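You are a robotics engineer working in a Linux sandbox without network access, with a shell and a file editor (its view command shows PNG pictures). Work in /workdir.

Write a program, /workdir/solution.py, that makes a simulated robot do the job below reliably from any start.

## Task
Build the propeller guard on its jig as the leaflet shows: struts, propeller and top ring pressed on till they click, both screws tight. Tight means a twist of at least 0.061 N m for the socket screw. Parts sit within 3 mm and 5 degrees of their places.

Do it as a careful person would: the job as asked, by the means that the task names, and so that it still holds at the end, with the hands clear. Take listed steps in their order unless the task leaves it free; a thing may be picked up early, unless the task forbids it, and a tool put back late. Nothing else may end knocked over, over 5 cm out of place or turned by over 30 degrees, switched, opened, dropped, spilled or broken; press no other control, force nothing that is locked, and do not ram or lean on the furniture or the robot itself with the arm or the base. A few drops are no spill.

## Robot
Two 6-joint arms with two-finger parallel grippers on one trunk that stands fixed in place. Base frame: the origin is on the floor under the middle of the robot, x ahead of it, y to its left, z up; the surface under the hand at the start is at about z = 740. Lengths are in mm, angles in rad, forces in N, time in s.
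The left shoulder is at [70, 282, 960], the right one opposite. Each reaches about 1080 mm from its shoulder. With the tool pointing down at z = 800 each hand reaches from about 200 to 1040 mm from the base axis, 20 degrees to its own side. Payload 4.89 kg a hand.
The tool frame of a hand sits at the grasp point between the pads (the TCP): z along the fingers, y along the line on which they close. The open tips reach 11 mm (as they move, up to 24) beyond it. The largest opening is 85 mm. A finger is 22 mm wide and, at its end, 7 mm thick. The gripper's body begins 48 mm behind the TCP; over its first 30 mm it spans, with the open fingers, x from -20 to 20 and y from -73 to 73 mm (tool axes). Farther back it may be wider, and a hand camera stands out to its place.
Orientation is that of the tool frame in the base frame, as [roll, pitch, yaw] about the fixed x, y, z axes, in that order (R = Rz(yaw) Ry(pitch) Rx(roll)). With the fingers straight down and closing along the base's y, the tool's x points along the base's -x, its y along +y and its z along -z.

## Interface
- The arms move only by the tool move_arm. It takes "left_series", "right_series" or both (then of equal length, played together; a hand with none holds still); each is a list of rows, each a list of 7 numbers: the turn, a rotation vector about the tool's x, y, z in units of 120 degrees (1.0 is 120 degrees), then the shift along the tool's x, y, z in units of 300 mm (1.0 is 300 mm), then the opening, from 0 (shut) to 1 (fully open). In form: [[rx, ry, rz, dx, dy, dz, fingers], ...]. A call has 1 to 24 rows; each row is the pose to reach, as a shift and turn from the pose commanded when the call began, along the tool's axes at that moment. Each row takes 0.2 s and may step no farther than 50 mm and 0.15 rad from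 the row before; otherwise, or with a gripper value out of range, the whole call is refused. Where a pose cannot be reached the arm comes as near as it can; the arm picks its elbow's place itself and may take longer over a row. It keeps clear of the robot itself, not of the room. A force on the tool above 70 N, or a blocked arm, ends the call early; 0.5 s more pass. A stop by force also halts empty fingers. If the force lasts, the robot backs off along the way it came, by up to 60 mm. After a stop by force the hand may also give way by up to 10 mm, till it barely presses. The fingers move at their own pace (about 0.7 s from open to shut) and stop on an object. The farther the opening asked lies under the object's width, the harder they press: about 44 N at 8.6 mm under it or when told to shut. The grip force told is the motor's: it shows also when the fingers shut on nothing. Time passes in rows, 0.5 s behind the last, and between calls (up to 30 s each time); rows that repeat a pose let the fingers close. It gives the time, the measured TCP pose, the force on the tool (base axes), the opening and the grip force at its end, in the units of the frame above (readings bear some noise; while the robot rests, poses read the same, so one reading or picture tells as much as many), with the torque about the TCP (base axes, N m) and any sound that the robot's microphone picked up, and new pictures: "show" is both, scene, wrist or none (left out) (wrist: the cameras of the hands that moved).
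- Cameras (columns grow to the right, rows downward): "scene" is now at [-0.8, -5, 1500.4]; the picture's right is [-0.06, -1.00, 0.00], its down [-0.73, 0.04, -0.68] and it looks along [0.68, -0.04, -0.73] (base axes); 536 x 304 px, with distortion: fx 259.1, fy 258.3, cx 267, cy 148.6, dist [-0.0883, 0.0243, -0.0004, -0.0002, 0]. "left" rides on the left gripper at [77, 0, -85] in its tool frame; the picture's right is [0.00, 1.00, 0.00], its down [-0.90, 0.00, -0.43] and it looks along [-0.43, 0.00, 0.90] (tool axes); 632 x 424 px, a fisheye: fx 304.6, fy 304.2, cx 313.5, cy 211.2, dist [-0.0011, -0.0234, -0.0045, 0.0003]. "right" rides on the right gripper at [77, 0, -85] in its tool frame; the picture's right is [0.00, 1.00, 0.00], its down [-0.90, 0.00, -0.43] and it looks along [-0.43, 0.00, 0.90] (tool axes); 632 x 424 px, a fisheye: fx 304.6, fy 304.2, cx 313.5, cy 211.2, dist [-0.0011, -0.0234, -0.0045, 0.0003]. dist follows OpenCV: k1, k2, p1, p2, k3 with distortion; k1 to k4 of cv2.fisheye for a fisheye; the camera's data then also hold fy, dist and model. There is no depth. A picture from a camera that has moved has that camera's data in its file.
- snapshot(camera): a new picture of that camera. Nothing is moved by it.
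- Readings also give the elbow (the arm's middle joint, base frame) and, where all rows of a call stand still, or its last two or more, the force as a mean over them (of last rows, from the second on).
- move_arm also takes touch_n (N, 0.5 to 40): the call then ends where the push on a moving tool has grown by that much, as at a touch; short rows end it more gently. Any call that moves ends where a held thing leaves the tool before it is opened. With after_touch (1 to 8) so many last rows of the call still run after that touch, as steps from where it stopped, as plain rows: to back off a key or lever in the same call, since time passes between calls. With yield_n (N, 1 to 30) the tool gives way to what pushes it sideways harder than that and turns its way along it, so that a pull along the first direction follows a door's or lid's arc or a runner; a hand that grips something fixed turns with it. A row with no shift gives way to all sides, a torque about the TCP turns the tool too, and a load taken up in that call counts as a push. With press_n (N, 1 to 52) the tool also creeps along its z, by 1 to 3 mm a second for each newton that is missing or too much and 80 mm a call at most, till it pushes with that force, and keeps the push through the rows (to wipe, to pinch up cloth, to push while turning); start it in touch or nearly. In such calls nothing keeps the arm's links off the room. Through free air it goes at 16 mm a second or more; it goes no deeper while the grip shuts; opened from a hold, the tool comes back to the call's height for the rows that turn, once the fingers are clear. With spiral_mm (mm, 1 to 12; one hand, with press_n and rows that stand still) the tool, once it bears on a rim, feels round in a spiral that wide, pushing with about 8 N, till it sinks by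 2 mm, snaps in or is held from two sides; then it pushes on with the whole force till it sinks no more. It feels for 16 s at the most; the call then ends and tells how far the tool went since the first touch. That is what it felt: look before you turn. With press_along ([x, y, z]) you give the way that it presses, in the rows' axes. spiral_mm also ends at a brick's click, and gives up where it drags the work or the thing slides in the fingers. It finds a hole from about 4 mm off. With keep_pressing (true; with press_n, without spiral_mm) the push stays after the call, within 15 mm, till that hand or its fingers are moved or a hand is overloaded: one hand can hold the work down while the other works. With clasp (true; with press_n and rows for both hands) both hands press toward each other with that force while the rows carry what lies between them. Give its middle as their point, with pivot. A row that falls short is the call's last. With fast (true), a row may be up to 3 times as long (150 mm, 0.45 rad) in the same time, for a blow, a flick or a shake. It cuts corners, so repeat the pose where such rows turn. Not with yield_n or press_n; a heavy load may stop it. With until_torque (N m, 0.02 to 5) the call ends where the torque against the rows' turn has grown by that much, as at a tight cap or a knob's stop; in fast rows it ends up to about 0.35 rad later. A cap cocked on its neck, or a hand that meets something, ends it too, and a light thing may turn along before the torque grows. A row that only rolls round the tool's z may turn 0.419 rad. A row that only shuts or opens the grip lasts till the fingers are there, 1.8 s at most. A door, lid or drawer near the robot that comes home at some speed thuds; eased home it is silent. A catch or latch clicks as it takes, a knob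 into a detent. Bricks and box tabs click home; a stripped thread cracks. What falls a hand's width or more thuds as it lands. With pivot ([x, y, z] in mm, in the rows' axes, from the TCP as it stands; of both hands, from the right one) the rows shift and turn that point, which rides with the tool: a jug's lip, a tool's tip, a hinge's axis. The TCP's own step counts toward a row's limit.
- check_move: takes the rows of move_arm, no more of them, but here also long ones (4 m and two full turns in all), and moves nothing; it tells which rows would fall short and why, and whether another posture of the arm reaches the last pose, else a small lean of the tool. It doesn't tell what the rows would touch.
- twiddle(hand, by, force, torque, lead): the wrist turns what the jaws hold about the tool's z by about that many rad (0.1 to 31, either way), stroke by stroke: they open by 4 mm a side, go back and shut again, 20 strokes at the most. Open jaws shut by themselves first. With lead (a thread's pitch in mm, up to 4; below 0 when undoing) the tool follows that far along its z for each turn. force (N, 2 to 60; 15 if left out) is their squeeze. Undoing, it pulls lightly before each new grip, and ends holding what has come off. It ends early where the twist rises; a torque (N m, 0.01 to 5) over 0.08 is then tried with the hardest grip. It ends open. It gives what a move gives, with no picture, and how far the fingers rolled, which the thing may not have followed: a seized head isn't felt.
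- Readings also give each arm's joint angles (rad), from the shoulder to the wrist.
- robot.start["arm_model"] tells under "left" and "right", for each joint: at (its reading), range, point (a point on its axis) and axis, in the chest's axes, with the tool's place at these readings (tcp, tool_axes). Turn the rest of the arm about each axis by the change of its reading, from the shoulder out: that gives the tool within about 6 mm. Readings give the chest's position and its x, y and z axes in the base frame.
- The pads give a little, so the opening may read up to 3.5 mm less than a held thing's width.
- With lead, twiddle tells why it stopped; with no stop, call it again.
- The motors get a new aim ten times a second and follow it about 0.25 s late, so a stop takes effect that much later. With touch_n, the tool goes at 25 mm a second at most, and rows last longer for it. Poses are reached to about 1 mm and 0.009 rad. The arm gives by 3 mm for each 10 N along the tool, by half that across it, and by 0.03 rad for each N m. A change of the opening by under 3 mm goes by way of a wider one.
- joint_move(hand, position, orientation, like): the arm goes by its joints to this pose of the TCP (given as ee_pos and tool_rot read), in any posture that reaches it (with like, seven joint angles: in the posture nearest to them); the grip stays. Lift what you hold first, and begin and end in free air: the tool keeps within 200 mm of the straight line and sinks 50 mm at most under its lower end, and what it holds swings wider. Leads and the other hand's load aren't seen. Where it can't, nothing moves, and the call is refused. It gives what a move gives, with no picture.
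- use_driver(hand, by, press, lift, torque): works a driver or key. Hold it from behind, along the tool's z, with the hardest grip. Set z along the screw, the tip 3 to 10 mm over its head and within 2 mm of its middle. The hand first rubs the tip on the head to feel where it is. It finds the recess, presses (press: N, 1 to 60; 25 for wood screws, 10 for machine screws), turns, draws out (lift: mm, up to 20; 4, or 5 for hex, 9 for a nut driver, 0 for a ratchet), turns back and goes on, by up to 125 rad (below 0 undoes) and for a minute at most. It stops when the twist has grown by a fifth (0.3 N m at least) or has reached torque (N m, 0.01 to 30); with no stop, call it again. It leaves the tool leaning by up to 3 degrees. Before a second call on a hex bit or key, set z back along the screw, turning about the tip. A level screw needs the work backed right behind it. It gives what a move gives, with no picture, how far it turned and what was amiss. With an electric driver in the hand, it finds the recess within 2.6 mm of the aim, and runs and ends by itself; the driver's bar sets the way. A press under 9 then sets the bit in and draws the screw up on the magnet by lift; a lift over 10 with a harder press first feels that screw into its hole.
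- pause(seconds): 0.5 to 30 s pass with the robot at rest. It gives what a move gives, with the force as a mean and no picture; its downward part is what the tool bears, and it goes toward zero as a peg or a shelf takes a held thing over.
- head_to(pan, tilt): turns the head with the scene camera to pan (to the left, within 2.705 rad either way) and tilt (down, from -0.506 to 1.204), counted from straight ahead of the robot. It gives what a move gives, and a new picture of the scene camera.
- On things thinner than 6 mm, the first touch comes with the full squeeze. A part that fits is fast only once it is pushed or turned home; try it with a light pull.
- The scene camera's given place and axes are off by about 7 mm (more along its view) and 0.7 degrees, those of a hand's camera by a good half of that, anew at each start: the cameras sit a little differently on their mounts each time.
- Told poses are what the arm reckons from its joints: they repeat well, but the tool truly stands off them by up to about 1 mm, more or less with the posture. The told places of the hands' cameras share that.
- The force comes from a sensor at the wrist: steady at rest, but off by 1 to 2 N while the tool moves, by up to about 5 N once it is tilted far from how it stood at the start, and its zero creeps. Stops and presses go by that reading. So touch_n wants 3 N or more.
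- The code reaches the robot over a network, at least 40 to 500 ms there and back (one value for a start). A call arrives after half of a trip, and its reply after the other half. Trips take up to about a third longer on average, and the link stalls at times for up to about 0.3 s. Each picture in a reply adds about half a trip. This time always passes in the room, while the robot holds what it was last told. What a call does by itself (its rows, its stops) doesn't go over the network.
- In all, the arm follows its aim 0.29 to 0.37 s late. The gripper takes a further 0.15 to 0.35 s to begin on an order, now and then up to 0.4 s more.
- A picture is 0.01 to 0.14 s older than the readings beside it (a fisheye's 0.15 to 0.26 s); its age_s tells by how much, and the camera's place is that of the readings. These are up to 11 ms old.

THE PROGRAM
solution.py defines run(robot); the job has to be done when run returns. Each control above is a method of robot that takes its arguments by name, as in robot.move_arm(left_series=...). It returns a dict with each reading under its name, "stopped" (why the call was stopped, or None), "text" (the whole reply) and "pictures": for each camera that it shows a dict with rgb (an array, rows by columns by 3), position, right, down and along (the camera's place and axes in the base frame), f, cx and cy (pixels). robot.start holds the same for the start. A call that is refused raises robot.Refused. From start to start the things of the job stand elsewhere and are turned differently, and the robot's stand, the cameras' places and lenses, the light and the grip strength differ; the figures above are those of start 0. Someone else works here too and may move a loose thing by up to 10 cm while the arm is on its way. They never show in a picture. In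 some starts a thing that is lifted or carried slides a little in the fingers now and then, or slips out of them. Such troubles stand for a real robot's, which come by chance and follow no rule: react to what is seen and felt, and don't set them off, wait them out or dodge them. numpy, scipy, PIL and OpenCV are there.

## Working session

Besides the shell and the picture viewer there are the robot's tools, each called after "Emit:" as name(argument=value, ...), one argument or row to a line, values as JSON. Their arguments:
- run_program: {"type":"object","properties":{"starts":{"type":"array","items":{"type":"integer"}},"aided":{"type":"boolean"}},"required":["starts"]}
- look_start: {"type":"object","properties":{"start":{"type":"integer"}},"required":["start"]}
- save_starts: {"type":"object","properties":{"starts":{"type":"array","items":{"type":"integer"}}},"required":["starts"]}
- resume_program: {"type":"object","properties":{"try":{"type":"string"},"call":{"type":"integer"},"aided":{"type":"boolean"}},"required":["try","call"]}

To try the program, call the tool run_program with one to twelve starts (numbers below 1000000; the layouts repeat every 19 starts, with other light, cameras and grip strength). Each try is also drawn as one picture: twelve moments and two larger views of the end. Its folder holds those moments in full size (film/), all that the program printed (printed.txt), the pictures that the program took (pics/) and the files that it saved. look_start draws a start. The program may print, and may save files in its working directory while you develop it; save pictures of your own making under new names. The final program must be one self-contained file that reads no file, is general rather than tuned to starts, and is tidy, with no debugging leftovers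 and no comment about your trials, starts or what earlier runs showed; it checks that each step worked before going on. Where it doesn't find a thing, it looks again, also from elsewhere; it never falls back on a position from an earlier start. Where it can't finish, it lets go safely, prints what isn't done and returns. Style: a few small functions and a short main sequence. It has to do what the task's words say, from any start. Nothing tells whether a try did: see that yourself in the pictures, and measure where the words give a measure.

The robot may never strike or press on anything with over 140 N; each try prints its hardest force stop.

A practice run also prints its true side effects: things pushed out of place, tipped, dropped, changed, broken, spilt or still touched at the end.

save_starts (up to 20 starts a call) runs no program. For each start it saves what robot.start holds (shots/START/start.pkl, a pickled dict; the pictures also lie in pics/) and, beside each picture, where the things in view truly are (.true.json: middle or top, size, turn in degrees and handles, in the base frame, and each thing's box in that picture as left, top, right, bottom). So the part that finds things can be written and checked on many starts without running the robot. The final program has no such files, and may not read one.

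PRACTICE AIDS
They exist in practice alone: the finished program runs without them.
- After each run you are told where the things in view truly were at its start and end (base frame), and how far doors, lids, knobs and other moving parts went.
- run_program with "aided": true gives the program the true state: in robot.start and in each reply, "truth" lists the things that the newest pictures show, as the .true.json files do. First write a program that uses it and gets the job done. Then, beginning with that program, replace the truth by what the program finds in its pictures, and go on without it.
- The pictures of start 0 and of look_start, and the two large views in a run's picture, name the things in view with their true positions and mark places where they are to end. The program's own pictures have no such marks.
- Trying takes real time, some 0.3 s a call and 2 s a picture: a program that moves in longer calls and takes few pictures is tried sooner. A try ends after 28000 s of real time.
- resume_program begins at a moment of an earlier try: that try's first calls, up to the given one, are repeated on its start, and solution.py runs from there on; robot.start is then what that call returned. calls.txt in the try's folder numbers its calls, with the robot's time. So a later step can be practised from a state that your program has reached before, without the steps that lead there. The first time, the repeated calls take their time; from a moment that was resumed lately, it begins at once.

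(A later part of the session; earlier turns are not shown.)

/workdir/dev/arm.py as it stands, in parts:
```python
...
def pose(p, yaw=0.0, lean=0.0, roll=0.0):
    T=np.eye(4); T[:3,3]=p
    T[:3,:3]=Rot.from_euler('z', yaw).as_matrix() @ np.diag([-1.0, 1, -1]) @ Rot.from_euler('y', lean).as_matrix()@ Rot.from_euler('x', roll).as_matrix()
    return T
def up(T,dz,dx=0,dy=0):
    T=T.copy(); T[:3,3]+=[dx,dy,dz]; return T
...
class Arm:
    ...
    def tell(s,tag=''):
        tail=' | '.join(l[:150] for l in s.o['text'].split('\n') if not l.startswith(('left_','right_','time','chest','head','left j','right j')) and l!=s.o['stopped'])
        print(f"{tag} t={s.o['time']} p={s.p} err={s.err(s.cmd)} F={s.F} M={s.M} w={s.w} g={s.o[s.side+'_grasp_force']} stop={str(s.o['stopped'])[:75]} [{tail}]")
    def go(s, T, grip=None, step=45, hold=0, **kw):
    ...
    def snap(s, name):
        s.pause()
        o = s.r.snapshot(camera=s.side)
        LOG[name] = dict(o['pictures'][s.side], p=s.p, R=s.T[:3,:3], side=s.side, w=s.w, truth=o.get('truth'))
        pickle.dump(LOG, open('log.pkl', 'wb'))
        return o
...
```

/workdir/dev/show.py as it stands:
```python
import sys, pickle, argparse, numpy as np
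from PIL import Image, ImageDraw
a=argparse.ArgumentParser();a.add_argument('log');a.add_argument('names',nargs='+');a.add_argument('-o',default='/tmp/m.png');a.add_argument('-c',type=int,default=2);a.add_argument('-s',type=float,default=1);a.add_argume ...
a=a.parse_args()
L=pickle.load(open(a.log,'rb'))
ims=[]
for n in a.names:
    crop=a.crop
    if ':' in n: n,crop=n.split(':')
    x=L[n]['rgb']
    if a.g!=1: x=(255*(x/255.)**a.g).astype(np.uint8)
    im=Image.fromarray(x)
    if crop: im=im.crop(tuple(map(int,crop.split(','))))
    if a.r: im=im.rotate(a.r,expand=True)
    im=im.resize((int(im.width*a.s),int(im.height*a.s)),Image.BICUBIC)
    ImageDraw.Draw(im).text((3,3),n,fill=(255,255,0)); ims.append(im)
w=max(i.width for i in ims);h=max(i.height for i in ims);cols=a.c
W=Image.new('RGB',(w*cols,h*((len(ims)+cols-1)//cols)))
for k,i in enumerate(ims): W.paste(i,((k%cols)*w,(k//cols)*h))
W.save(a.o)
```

Emit:
resume_program(
  try="009_start0",
  call=249,
  aided=true,
)

```text
start 0: the program ran to its end; ended at 563 s after 53 calls; force stops 0; side effects: guard key is still touched; picture: runs/010_start0/film.png
truly, at the start (base frame, mm): spoked middle ring middle [789.0, 328.0, 751.0], turned -94.0 degrees; carbon arm tube middle [587.0, 20.0, 760.0], turned -90.0 degrees; motor clamp middle [585.0, -216.0, 761.0], turned -101.0 degrees; guard strut middle [593.0, 408.0, 802.0], turned -90.0 degrees; guard strut middle [593.0, 362.0, 802.0], turned -90.0 degrees; guard strut middle [593.0, 317.0, 802.0], turned -90.0 degrees; guard strut middle [593.0, 272.0, 802.0], turned -90.0 degrees; guard strut middle [593.0, 227.0, 802.0], turned -90.0 degrees; guard strut middle [593.0, 182.0, 802.0], turned -90.0 degrees; socket screw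 middle [825.0, -149.0, 750.0], turned -173.0 degrees; socket screw middle [777.0, 171.0, 750.0], turned 120.0 degrees; white propeller middle [850.0, -388.0, 755.0], turned 113.0 degrees; top guard ring middle [790.0, -344.0, 747.0], turned -81.0 degrees; lower guard ring middle [763.0, 0.0, 754.0], turned -90.0 degrees; red hex key middle [885.0, -172.0, 797.0], turned -90.0 degrees
truly, at the end (base frame, mm): spoked middle ring middle [763.0, 0.0, 802.0], turned -90.0 degrees; carbon arm tube middle [763.0, -65.0, 805.0], turned -90.0 degrees; motor clamp middle [763.0, 0.0, 827.0], turned -90.0 degrees; guard strut middle [662.0, 0.0, 807.0], turned -90.0 degrees; guard strut middle [712.0, 87.0, 807.0], turned -90.0 degrees; guard strut middle [712.0, -88.0, 807.0], turned -90.0 degrees; guard strut middle [813.0, 87.0, 807.0], turned -90.0 degrees; guard strut middle [813.0, -88.0, 807.0], turned -90.0 degrees; guard strut middle [864.0, 0.0, 807.0], turned -90.0 degrees; socket screw middle [825.0, -149.0, 750.0], turned -173.0 degrees; socket screw middle [734.0, 0.0, 815.0], turned -158.0 degrees; white propeller middle [850.0, -388.0, 755.0], turned 113.0 degrees; top guard ring middle [790.0, -344.0, 747.0], turned -81.0 degrees; red hex key middle [735.0, -1.0, 877.0], turned -87.0 degrees; lower guard ring middle [763.0, 0.0, 754.0], turned -90.0 degrees; leaflet middle [1066.0, 115.0, 873.0], turned -100.0 degrees
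 0.0, 815.0] 30.0 0 [805.0, 826.0]
   fine [ 1.4  -0.3   0.1   0.    3.59 -2.2 ] [ 0.1  -0.6  -0.2   0.    3.59 -2.2 ]
grip t=485.1 p=[ 883.9 -172.8  847.8] err=[ 0.3  -0.6  -0.2  -0.   -6.59 -1.2 ] F=[0.9 0.5 0.1] M=[-0.1  -0.09  0.03] w=15.9 g=44.0 stop=None []
   truth red hex key [885.0, -172.0, 797.0] -90.0 1 [745.0, 848.0]
   truth red hex key [883.0, -172.0, 916.0] -90.0 1 [865.0, 968.0]
   fine [-0.6  -0.1  -0.6  -5.6  -3.99 -3.6 ] [ 0.4  -0.1   0.2   5.58  5.02  5.58]
   truth red hex key [735.0, 0.0, 884.0] -180.0 0 [832.0, 935.0]
time: 499.7
left_ee_pos: [600.8, 400.7, 999.2]
left_tool_rot: [-3.138, 0.002, 3.136]
left_wrist_force: [0.7, 0.2, -0.1]
left_mean force: [0.6, 0.31, -0.54]
left_wrist_torque: [-0.01, 0.15, 0.02]
left_gripper_width: 15.5
left_grasp_force: 0.0
left_joint angles: [-0.216, 0.136, 0.0, 1.801, 1.937, 1.567, -0.22]
left_elbow: [117.1, 425.2, 1381.0]
right_ee_pos: [734.5, 0.1, 935.3]
right_tool_rot: [3.136, -0.005, -3.136]
right_wrist_force: [-0.4, 0.9, -0.2]
right_mean force: [-0.39, 0.86, -0.19]
right_wrist_torque: [-0.13, -0.08, 0.03]
right_gripper_width: 15.9
right_grasp_force: 44.2
right_joint angles: [0.386, 0.785, 0.0, 0.997, 1.78, 1.564, 0.38]
right_elbow: [336.1, -300.2, 1260.0]
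chest position: [0.0, -0.0, 960.0]
chest axes: [[1.0, 0.0, 0.0], [0.0, 1.0, 0.0], [0.0, 0.0, 1.0]]
head pan, tilt: [-0.059, 0.819]
driver t=561.1 p=[734.8  -1.1 931.4] err=[   0.7    -1.3    -3.6    -1.37    9.93 1622.56] F=[-0.6  0.7  6. ] M=[-0.17  0.05  0.03] w=15.9 g=43.6 stop=the bit has found no recess [turned: 0.0 | stopped: the bit has found no recess]
e: [0.0, 0.06, 0.0]
left_gripper_width: 15.5
left_grasp_force: 0.0
left_joint angles: [-0.216, 0.136, 0.0, 1.801, 1.937, 1.567, -0.22]
left_elbow: [117.1, 425.2, 1381.0]
right_ee_pos: [734.8, -1.1, 931.4]
right_tool_rot: [3.136, -0.007, -1.519]
right_wrist_force: [-0.6, 0.7, 6.0]
right_mean force: [-0.67, 0.7, 4.87]
right_wrist_torque: [-0.17, 0.05, 0.03]
right_gripper_width: 15.9
right_grasp_force: 43.6
right_joint angles: [0.387, 0.792, 0.0, 0.997, 1.78, 1.574, -1.237]
right_elbow: [336.9, -299.0, 1259.0]
chest position: [-0.1, -0.0, 960.0]
chest axes: [[1.0, 0.0, 0.0002], [0.0, 1.0, 0.0], [-0.0002, 0.0, 1.0]]
head pan, tilt: [-0.059, 0.819]
turned: 0.0
stopped: the bit has found no recess
   truth red hex key [735.0, -1.0, 877.0] -87.0 1 [825.0, 929.0]
   truth socket screw [825.0, -149.0, 750.0] -173.0 0 [740.0, 761.0]
   truth socket screw [734.0, 0.0, 815.0] -158.0 0 [804.0, 825.0]
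```

```bash
cd /workdir; ls runs; head -12 runs/010_start0/printed.txt | cut -c1-200; tail -12 runs/010_start0/calls.txt | tr '\n' ';'; python3 dev/show.py runs/010_start0/log.pkl screw_over screw_done2 key_held key_over key_after key_grip --crop 190,110,440,424 -c 6 -s 1.1 -g 0.7
```

```text
002_start0
003_start0
004_start0
005_start0
006_start0
007_start0
008_start0
009_start0
010_start0
   fine [-0.05 -0.4   0.5  -0.   -0.41 -5.2 ] [ 0.05 -0.2  -0.5  -0.    0.59  3.8 ]
grip t=439.8 p=[777.4 167.7 779. ] err=[ 0.05 -0.2  -0.5  -0.    0.59  3.8 ] F=[ 0.7 -0.6  0.8] M=[0.1  0.14 0.  ] w=8.1 g=44.3 stop=None []
   fine [ 0.5   0.4  -0.2   0.59  0.    3.59] [ 0.3  -0.6   0.1   0.59  0.    3.59]
touch t=454.5 p=[731.1  -0.5 843.8] err=[ 0.2  -0.7   0.    0.59  0.    3.59] F=[0.7 0.4 0.6] M=[-0.07  0.08  0.02] w=8.1 g=44.2 stop=stopped in row 11 (left hand): the force on the tool changed by as
   truth socket screw [825.0, -149.0, 750.0] -173.0 0 [740.0, 761.0]
   truth socket screw [734.0, 0.0, 815.0] 30.0 0 [805.0, 826.0]
   truth socket screw [825.0, -149.0, 750.0] -173.0 0 [740.0, 761.0]
   truth socket screw [734.0, 0.0, 815.0] 30.0 0 [805.0, 826.0]
   fine [ 1.4  -0.3   0.1   0.    3.59 -2.2 ] [ 0.1  -0.6  -0.2   0.    3.59 -2.2 ]
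grip t=485.1 p=[ 883.9 -172.8  847.8] err=[ 0.3  -0.6  -0.2  -0.   -6.59 -1.2 ] F=[0.9 0.5 0.1] M=[-0.1  -0.09  0.03] w=15.9 g=44.0 stop=None []
   truth red hex key [885.0, -172.0, 797.0] -90.0 1 [745.0, 848.0]
   truth red hex key [883.0, -172.0, 916.0] -90.0 1 [865.0, 968.0]
291 488.9 s move_arm;292 490.2 s move_arm;293 491.5 s pause;294 491.8 s snapshot;295 495.2 s move_arm;296 496.9 s move_arm;297 498.4 s move_arm;298 499.7 s pause;299 499.9 s snapshot;300 561.1 s use_driver;301 562.4 s pause;302 562.6 s snapshot;
```

View /tmp/m.png

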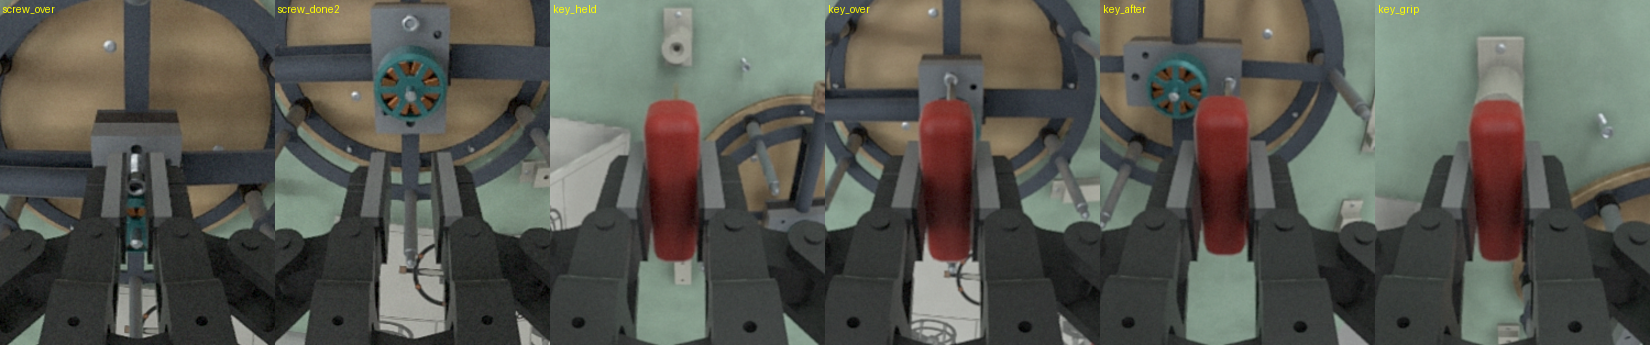

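```bash
cd /workdir
cat dev/arm.py > solution.py; cat >> solution.py <<'E'
def run(robot):
    L, R = Arm(robot, 'left',1), Arm(robot, 'right',0)
    G=pose([734.1,0.2,935],0)
    R.cmd=G.copy(); R.cmd[:3,:3]=R.T[:3,:3]
    for dx,dy in ((0,0),(-0.7,0),(-1.4,0),(0.7,0),(-0.7,0.7),(-0.7,-0.7),(-3,0)):
        R.go(up(G,0,dx,dy),hold=2); R.go(up(G,-12,dx,dy),step=1.5,touch_n=3); R.tell(f'touch {dx} {dy}')
        o=R.snap(f'k{dx}_{dy}'); t=[t for t in o['truth'] if 'key' in t['name'] or ('screw' in t['name'] and t['centre'][2]>800)]; print([(a['centre'],a['yaw'],a['tilt'],a['foot_top_z']) for a in t])
        R.go(up(R.cmd,6))
    R.go(up(G,0,-0.7,0),hold=2); R.go(up(G,-12,-0.7,0),step=1.5,touch_n=3)
    for k in range(1,9):
        T=pose(R.cmd[:3,3],-0.2*k)
        R.go(T,hold=2,press_n=4); R.tell(f'turn {k}')
        o=R.snap(f't{k}'); t=[t for t in o['truth'] if 'key' in t['name'] or ('screw' in t['name'] and t['centre'][2]>800)]; print([(a['centre'],a['yaw'],a['tilt'],a['foot_top_z']) for a in t])
E
python3 dev/show.py runs/010_start0/log.pkl screw_done2:305,110,340,145 key_over:305,165,345,205 key_after:295,165,335,205 -c 3 -s 9 -g 0.8
```

```text
(no output)
```

View /tmp/m.png

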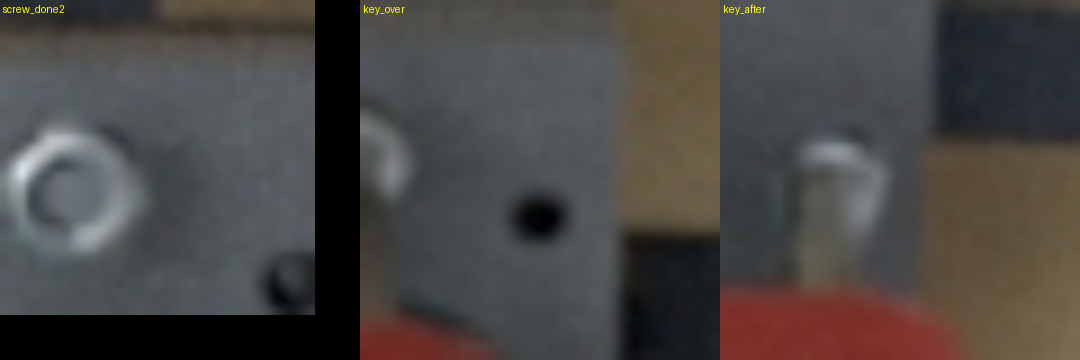

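Emit:
resume_program(
  try="010_start0",
  call=298,
  aided=true,
)

```text
start 0: the program ran to its end; ended at 579 s after 61 calls; force stops 0; side effects: guard key is still touched; picture: runs/011_start0/film.png
truly, at the start (base frame, mm): spoked middle ring middle [789.0, 328.0, 751.0], turned -94.0 degrees; carbon arm tube middle [587.0, 20.0, 760.0], turned -90.0 degrees; motor clamp middle [585.0, -216.0, 761.0], turned -101.0 degrees; guard strut middle [593.0, 408.0, 802.0], turned -90.0 degrees; guard strut middle [593.0, 362.0, 802.0], turned -90.0 degrees; guard strut middle [593.0, 317.0, 802.0], turned -90.0 degrees; guard strut middle [593.0, 272.0, 802.0], turned -90.0 degrees; guard strut middle [593.0, 227.0, 802.0], turned -90.0 degrees; guard strut middle [593.0, 182.0, 802.0], turned -90.0 degrees; socket screw middle [825.0, -149.0, 750.0], turned -173.0 degrees; socket screw middle [777.0, 171.0, 750.0], turned 120.0 degrees; white propeller middle [850.0, -388.0, 755.0], turned 113.0 degrees; top guard ring middle [790.0, -344.0, 747.0], turned -81.0 degrees; lower guard ring middle [763.0, 0.0, 754.0], turned -90.0 degrees; red hex key middle [885.0, -172.0, 797.0], turned -90.0 degrees
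truly, at the end (base frame, mm): spoked middle ring middle [763.0, 1.0, 802.0], turned -90.0 degrees; carbon arm tube middle [762.0, -64.0, 805.0], turned -90.0 degrees; motor clamp middle [762.0, 0.0, 827.0], turned -90.0 degrees; guard strut middle [662.0, 0.0, 807.0], turned -90.0 degrees; guard strut middle [712.0, 88.0, 807.0], turned -90.0 degrees; guard strut middle [712.0, -87.0, 807.0], turned -90.0 degrees; guard strut middle [813.0, 88.0, 807.0], turned -90.0 degrees; guard strut middle [813.0, -87.0, 807.0], turned -90.0 degrees; guard strut middle [864.0, 0.0, 807.0], turned -90.0 degrees; socket screw middle [825.0, -149.0, 750.0], turned -173.0 degrees; socket screw middle [764.0, 211.0, 743.0], turned 10.0 degrees; white propeller middle [850.0, -388.0, 755.0], turned 113.0 degrees; top guard ring middle [790.0, -344.0, 747.0], turned -81.0 degrees; red hex key middle [734.0, 0.0, 845.0], turned 88.0 degrees; lower guard ring middle [763.0, 0.0, 754.0], turned -90.0 degrees; leaflet middle [1066.0, 115.0, 873.0], turned -100.0 degrees
0.0, 865.0], 180.0, 0, [813.0, 917.0])]
touch 0.7 0 t=524.6 p=[734.8   0.2 923.1] err=[-0.    0.    0.1   1.59 -4.   -1.59] F=[-0.2  0.8 -0.5] M=[-0.1  -0.03  0.03] w=15.9 g=43.7 stop=None []
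[([735.0, 1.0, 858.0], 180.0, 1, [806.0, 910.0])]
touch -0.7 0.7 t=531.6 p=[734.2   0.6 923.5] err=[ 0.8  -0.3   0.5   1.59 -4.   -1.59] F=[-0.1  0.9  0. ] M=[-0.12 -0.03  0.01] w=15.9 g=44.1 stop=None []
[([734.0, 1.0, 858.0], 180.0, 1, [806.0, 910.0])]
touch -0.7 -0.7 t=538.6 p=[734.1  -0.3 923.6] err=[ 0.7   0.2   0.6   1.59 -4.   -1.59] F=[-0.1  0.9  0.2] M=[-0.09 -0.02  0.03] w=15.9 g=43.7 stop=None []
[([734.0, 0.0, 858.0], 180.0, 1, [806.0, 910.0])]
touch -3 0 t=544.3 p=[731.7  -0.1 934.4] err=[ 0.6  -0.3   0.    1.59 -5.   -1.59] F=[-0.3  0.5  0.4] M=[-0.09 -0.05  0.  ] w=15.9 g=44.1 stop=stopped in row 4 (right hand): the force on the tool changed by as much as  []
[([732.0, 0.0, 869.0], 180.0, 1, [817.0, 921.0])]
turn 1 t=553.0 p=[733.8   0.  918. ] err=[ 0.4  -0.2   0.    0.76 -4.24 -0.59] F=[ 0.   0.7 -0.1] M=[-0.09 -0.02  0.03] w=15.9 g=43.7 stop=None []
[([734.0, 0.0, 852.0], 169.0, 1, [800.0, 904.0])]
turn 2 t=556.4 p=[734.1  -0.  911.7] err=[ 0.7  -0.2   0.    0.3  -3.38 -1.59] F=[-0.3  1.4 -0.1] M=[-0.18 -0.03  0.03] w=15.9 g=44.1 stop=None []
[([734.0, 0.0, 846.0], 157.0, 1, [794.0, 898.0])]
turn 3 t=559.8 p=[734.1   0.  910.6] err=[ 0.7  -0.2   0.   -0.39 -3.37 -3.59] F=[-0.7  0.7  4.1] M=[-0.13  0.02  0.02] w=15.9 g=43.7 stop=None []
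[([734.0, 0.0, 845.0], 145.0, 1, [793.0, 897.0])]
turn 4 t=563.2 p=[734.2   0.  910.6] err=[ 0.8  -0.2   0.   -3.29 -2.35 -6.59] F=[-0.5  0.9  4. ] M=[-0.19  0.06  0.02] w=15.9 g=43.7 stop=None []
[([734.0, 0.0, 845.0], 134.0, 1, [793.0, 897.0])]
turn 5 t=566.5 p=[734.3   0.1 910.6] err=[ 0.9  -0.1   0.   -2.85 -1.12 -1.59] F=[-0.7  0.   4.2] M=[-0.28  0.04  0.03] w=15.9 g=44.1 stop=None []
[([734.0, 0.0, 845.0], 123.0, 1, [793.0, 897.0])]
turn 6 t=570.0 p=[733.9   0.1 910.6] err=[ 0.5  -0.1   0.   -3.37 -5.16 -2.58] F=[-0.7 -0.1  3.7] M=[-0.26  0.02  0.01] w=15.9 g=43.6 stop=None []
[([734.0, 0.0, 845.0], 111.0, 1, [793.0, 897.0])]
turn 7 t=573.3 p=[733.8   0.  910.6] err=[ 0.4  -0.2   0.   -3.34 -4.21 -3.59] F=[-0.6  0.5  2.7] M=[-0.19  0.02  0.02] w=15.9 g=44.0 stop=None []
[([734.0, 0.0, 845.0], 100.0, 1, [793.0, 897.0])]
turn 8 t=576.7 p=[733.6   0.2 910.6] err=[ 0.2  -0.    0.   -3.05 -1.5  -2.59] F=[-1.  -0.4  2.4] M=[-0.23 -0.03  0.02] w=15.9 g=43.8 stop=None []
[([734.0, 0.0, 845.0], 88.0, 1, [793.0, 897.0])]
```

```bash
cd /workdir; head -6 runs/011_start0/printed.txt | cut -c1-200; ls runs/011_start0/film; diff <(sed -n 240,298p runs/011_start0/calls.txt) <(sed -n 240,298p runs/010_start0/calls.txt) | head -20; ls runs/011_start0/pics | head -20 | tr '\n' ' '; python3 dev/show.py runs/011_start0/log.pkl k0_0 k-3_0 t8 --crop 190,110,440,424 -c 6 -s 1.1 -g 0.7
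```

```text
touch 0 0 t=503.7 p=[734.6  -0.1 927.3] err=[ 0.5  -0.3   0.    1.59 -4.   -1.59] F=[0.  0.9 1. ] M=[-0.13  0.    0.03] w=15.9 g=43.6 stop=stopped in row 8 (right hand): the force on the tool changed 
[([735.0, 0.0, 869.0], 180.0, 0, [818.0, 921.0])]
touch -0.7 0 t=510.7 p=[733.5   0.2 923.3] err=[ 0.1   0.    0.3   1.59 -4.   -1.59] F=[-0.4  0.9  0.1] M=[-0.09 -0.03  0.02] w=15.9 g=43.9 stop=None []
[([734.0, 0.0, 865.0], 180.0, 0, [813.0, 917.0])]
touch -1.4 0 t=517.6 p=[732.8   0.1 923.4] err=[ 0.1  -0.1   0.4   1.59 -4.   -1.59] F=[ 0.1  0.8 -0.1] M=[-0.12 -0.01  0.02] w=15.9 g=43.5 stop=None []
[([733.0, 0.0, 865.0], 180.0, 0, [813.0, 917.0])]
00_421s.png
01_447s.png
02_447s.png
03_471s.png
04_471s.png
05_497s.png
06_497s.png
07_525s.png
08_525s.png
09_553s.png
10_553s.png
11_579s.png
21,42c21,42
< 260 443.4 s move_arm
< 261 446.6 s move_arm
< 262 448.5 s move_arm
< 263 450.0 s move_arm
< 264 451.3 s pause
< 265 451.6 s snapshot
< 266 454.8 s move_arm
< 267 456.1 s pause
< 268 456.4 s snapshot
< 269 458.8 s move_arm
< 270 459.9 s move_arm
< 271 461.1 s pause
< 272 462.4 s pause
< 273 462.7 s snapshot
< 274 464.2 s move_arm
< 275 465.4 s pause
< 276 465.7 s snapshot
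< 277 466.9 s move_arm
< 278 470.0 s move_arm
354_right.json 354_right.png 359_right.json 359_right.png 364_right.json 364_right.png 370_right.json 370_right.png 375_right.json 375_right.png 380_right.json 380_right.png 385_right.json 385_right.png 392_right.json 392_right.png 395_right.json 395_right.png 398_right.json 398_right.png 
```

View /tmp/m.png

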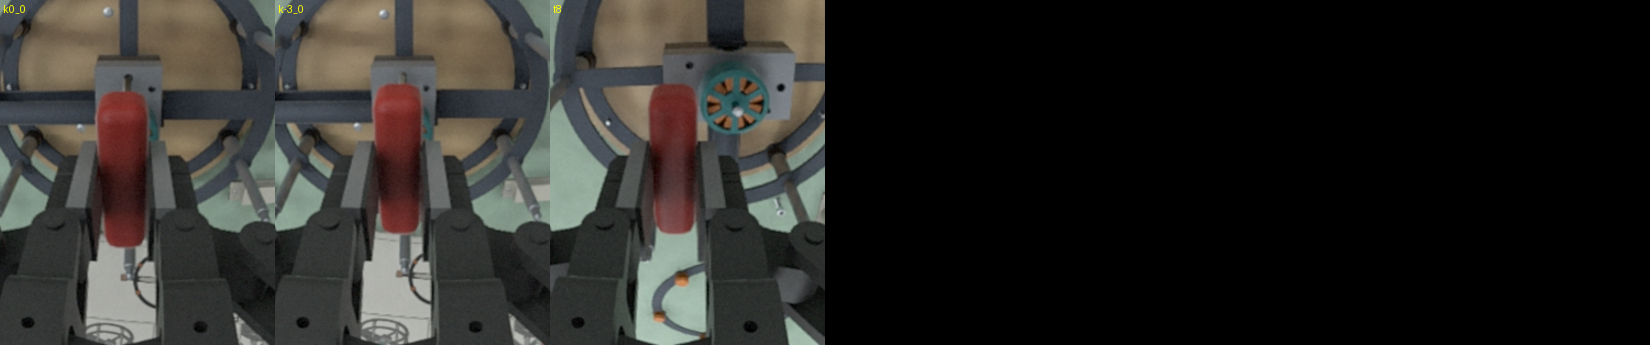

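```bash
cd /workdir
cat dev/arm.py > solution.py; cat >> solution.py <<'E'
def st(o):
    t=[t for t in o['truth'] if 'key' in t['name'] or ('screw' in t['name'] and t['centre'][2]>800)]; print('      ',[(a['centre'],a['yaw'],a['tilt'],a['foot_top_z'][0]) for a in t]); return t
def short(A,tag): print(tag,A.p,A.F,A.M,str(A.o['stopped'])[:18])
def run(robot):
    L, R = Arm(robot, 'left',1), Arm(robot, 'right',0)
    t=st(R.snap('a'))
    if len(t)<2: return
    dz=935-[a for a in t if 'key' in a['name']][0]['foot_top_z'][1]
    G=pose([734.1,0.2,933+dz],0)
    R.cmd=G.copy(); R.cmd[2,3]=R.p[2]
    for dx,dy in ((-2.5,0),(0,0),(-0.7,0),(-1.4,0),(-0.7,0.7),(-0.7,-0.7)):
        R.go(up(G,0,dx,dy),hold=2); R.go(up(G,-10,dx,dy),step=1.5,touch_n=3); short(R,f'touch {dx} {dy}')
        st(R.snap(f'k{dx}_{dy}'))
        R.go(up(R.cmd,4))
    R.go(up(G,0,-0.7,0),hold=2); R.go(up(G,-10,-0.7,0),step=1.5,touch_n=3)
    for k in range(1,9):
        T=pose(R.cmd[:3,3],-0.25*k)
        R.go(T,hold=2,press_n=4); short(R,f'turn {k}')
        st(R.snap(f't{k}'))
E
```

```text
(no output)
```

Emit:
resume_program(
  try="010_start0",
  call=297,
  aided=true,
)

```text
start 0: the program ran to its end; ended at 568 s after 58 calls; force stops 0; side effects: guard key is still touched; picture: runs/012_start0/film.png
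truly, at the start (base frame, mm): spoked middle ring middle [789.0, 328.0, 751.0], turned -94.0 degrees; carbon arm tube middle [587.0, 20.0, 760.0], turned -90.0 degrees; motor clamp middle [585.0, -216.0, 761.0], turned -101.0 degrees; guard strut middle [593.0, 408.0, 802.0], turned -90.0 degrees; guard strut middle [593.0, 362.0, 802.0], turned -90.0 degrees; guard strut middle [593.0, 317.0, 802.0], turned -90.0 degrees; guard strut middle [593.0, 272.0, 802.0], turned -90.0 degrees; guard strut middle [593.0, 227.0, 802.0], turned -90.0 degrees; guard strut middle [593.0, 182.0, 802.0], turned -90.0 degrees; socket screw middle [825.0, -149.0, 750.0], turned -173.0 degrees; socket screw middle [777.0, 171.0, 750.0], turned 120.0 degrees; white propeller middle [850.0, -388.0, 755.0], turned 113.0 degrees; top guard ring middle [790.0, -344.0, 747.0], turned -81.0 degrees; lower guard ring middle [763.0, 0.0, 754.0], turned -90.0 degrees; red hex key middle [885.0, -172.0, 797.0], turned -90.0 degrees
truly, at the end (base frame, mm): spoked middle ring middle [763.0, 0.0, 802.0], turned -90.0 degrees; carbon arm tube middle [763.0, -65.0, 805.0], turned -90.0 degrees; motor clamp middle [763.0, -1.0, 827.0], turned -90.0 degrees; guard strut middle [662.0, 0.0, 807.0], turned -90.0 degrees; guard strut middle [712.0, 87.0, 807.0], turned -90.0 degrees; guard strut middle [712.0, -88.0, 807.0], turned -90.0 degrees; guard strut middle [813.0, 87.0, 807.0], turned -90.0 degrees; guard strut middle [813.0, -88.0, 807.0], turned -90.0 degrees; guard strut middle [864.0, 0.0, 807.0], turned -90.0 degrees; socket screw middle [825.0, -149.0, 750.0], turned -173.0 degrees; socket screw middle [734.0, 0.0, 815.0], turned -70.0 degrees; white propeller middle [850.0,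 -388.0, 755.0], turned 113.0 degrees; top guard ring middle [790.0, -344.0, 747.0], turned -81.0 degrees; red hex key middle [734.0, 1.0, 877.0], turned 66.0 degrees; lower guard ring middle [763.0, 0.0, 754.0], turned -90.0 degrees; leaflet middle [1066.0, 115.0, 873.0], turned -100.0 degrees
       [([734.0, 0.0, 815.0], 30.0, 0, 805.0), ([735.0, 0.0, 884.0], -180.0, 0, 832.0)]
touch -2.5 0 [732.3   0.4 928.6] [-0.4  1.1  0.8] [-0.15 -0.01  0.03] stopped in row 6 (
       [([734.0, 0.0, 815.0], 30.0, 0, 805.0), ([733.0, 0.0, 877.0], -180.0, 0, 826.0)]
touch 0 0 [734.   -0.5 927.7] [-0.2  0.4  0.7] [-0.19 -0.03  0.03] stopped in row 7 (
       [([734.0, 0.0, 815.0], 30.0, 0, 805.0), ([735.0, 0.0, 876.0], -180.0, 0, 824.0)]
touch -0.7 0 [734.    0.5 928.6] [0.  0.6 0.5] [-0.1  -0.03  0.03] stopped in row 5 (
       [([734.0, 0.0, 815.0], 30.0, 0, 805.0), ([734.0, 1.0, 877.0], -180.0, 0, 826.0)]
touch -1.4 0 [732.8   0.6 928.8] [-0.2  0.5  0.4] [-0.08 -0.02  0.02] stopped in row 5 (
       [([734.0, 0.0, 815.0], 30.0, 0, 805.0), ([733.0, 1.0, 877.0], -180.0, 0, 826.0)]
touch -0.7 0.7 [734.1   0.6 928.7] [-0.3  0.6  0.5] [-0.05 -0.09  0.01] stopped in row 5 (
       [([734.0, 0.0, 815.0], 30.0, 0, 805.0), ([734.0, 1.0, 877.0], -180.0, 0, 826.0)]
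touch -0.7 -0.7 [734.2  -0.5 927.6] [0.  0.6 0.7] [-0.15 -0.07  0.02] stopped in row 6 (
       [([734.0, 0.0, 815.0], 30.0, 0, 805.0), ([734.0, 0.0, 876.0], -180.0, 0, 824.0)]
turn 1 [734.2   0.4 928.6] [-0.5  0.9  4.1] [-0.21 -0.02  0.01] None
       [([734.0, 0.0, 815.0], 18.0, 0, 805.0), ([735.0, 1.0, 877.0], 166.0, 0, 826.0)]
turn 2 [733.9   0.4 928.5] [0.7 0.7 3.7] [-0.15 -0.12  0.02] None
       [([734.0, 0.0, 815.0], 4.0, 0, 805.0), ([734.0, 1.0, 877.0], 151.0, 0, 826.0)]
turn 3 [734.6   0.6 928.3] [-0.1  0.5  3.7] [-0.15 -0.07  0.04] None
       [([734.0, 0.0, 815.0], -9.0, 0, 805.0), ([735.0, 1.0, 877.0], 137.0, 0, 825.0)]
turn 4 [734.5   0.6 928.3] [-0.2  0.7  4. ] [-0.15 -0.04  0.03] None
       [([734.0, 0.0, 815.0], -21.0, 0, 805.0), ([735.0, 1.0, 877.0], 123.0, 0, 825.0)]
turn 5 [734.4   0.7 928.3] [-0.1  0.6  3.6] [-0.13 -0.04  0.01] None
       [([734.0, 0.0, 815.0], -34.0, 0, 805.0), ([734.0, 1.0, 877.0], 108.0, 0, 825.0)]
turn 6 [734.2   0.6 928.2] [-0.4  0.5  4.3] [-0.11  0.    0.02] None
       [([734.0, 0.0, 815.0], -46.0, 0, 805.0), ([734.0, 0.0, 877.0], 94.0, 0, 825.0)]
turn 7 [733.9   0.9 928.3] [0.7 0.7 3.7] [-0.15 -0.12  0.02] None
       [([734.0, 0.0, 815.0], -57.0, 0, 805.0), ([734.0, 1.0, 877.0], 80.0, 0, 825.0)]
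turn 8 [733.9   1.  928.3] [-0.5  1.9  3.8] [-0.09 -0.01  0.02] None
       [([734.0, 0.0, 815.0], -70.0, 0, 805.0), ([734.0, 1.0, 877.0], 66.0, 0, 825.0)]
```

```bash
cd /workdir; ls; ls dev runs; wc -l dev/*.py solution.py
```

```text
dev
pics
runs
shots
solution.py
start0
dev:
arm.py
base.py
cal0.py
cal1.py
cal2.py
geo0.py
geo1.py
geo2.py
geo3.py
mont.py
mount0.pkl
show.py
vis.py

runs:
002_start0
003_start0
004_start0
005_start0
006_start0
007_start0
008_start0
009_start0
010_start0
011_start0
012_start0
   58 dev/arm.py
   36 dev/base.py
   27 dev/cal0.py
   21 dev/cal1.py
   24 dev/cal2.py
   33 dev/geo0.py
   28 dev/geo1.py
    5 dev/geo2.py
    6 dev/geo3.py
   20 dev/mont.py
   20 dev/show.py
  112 dev/vis.py
   77 solution.py
  467 total
```

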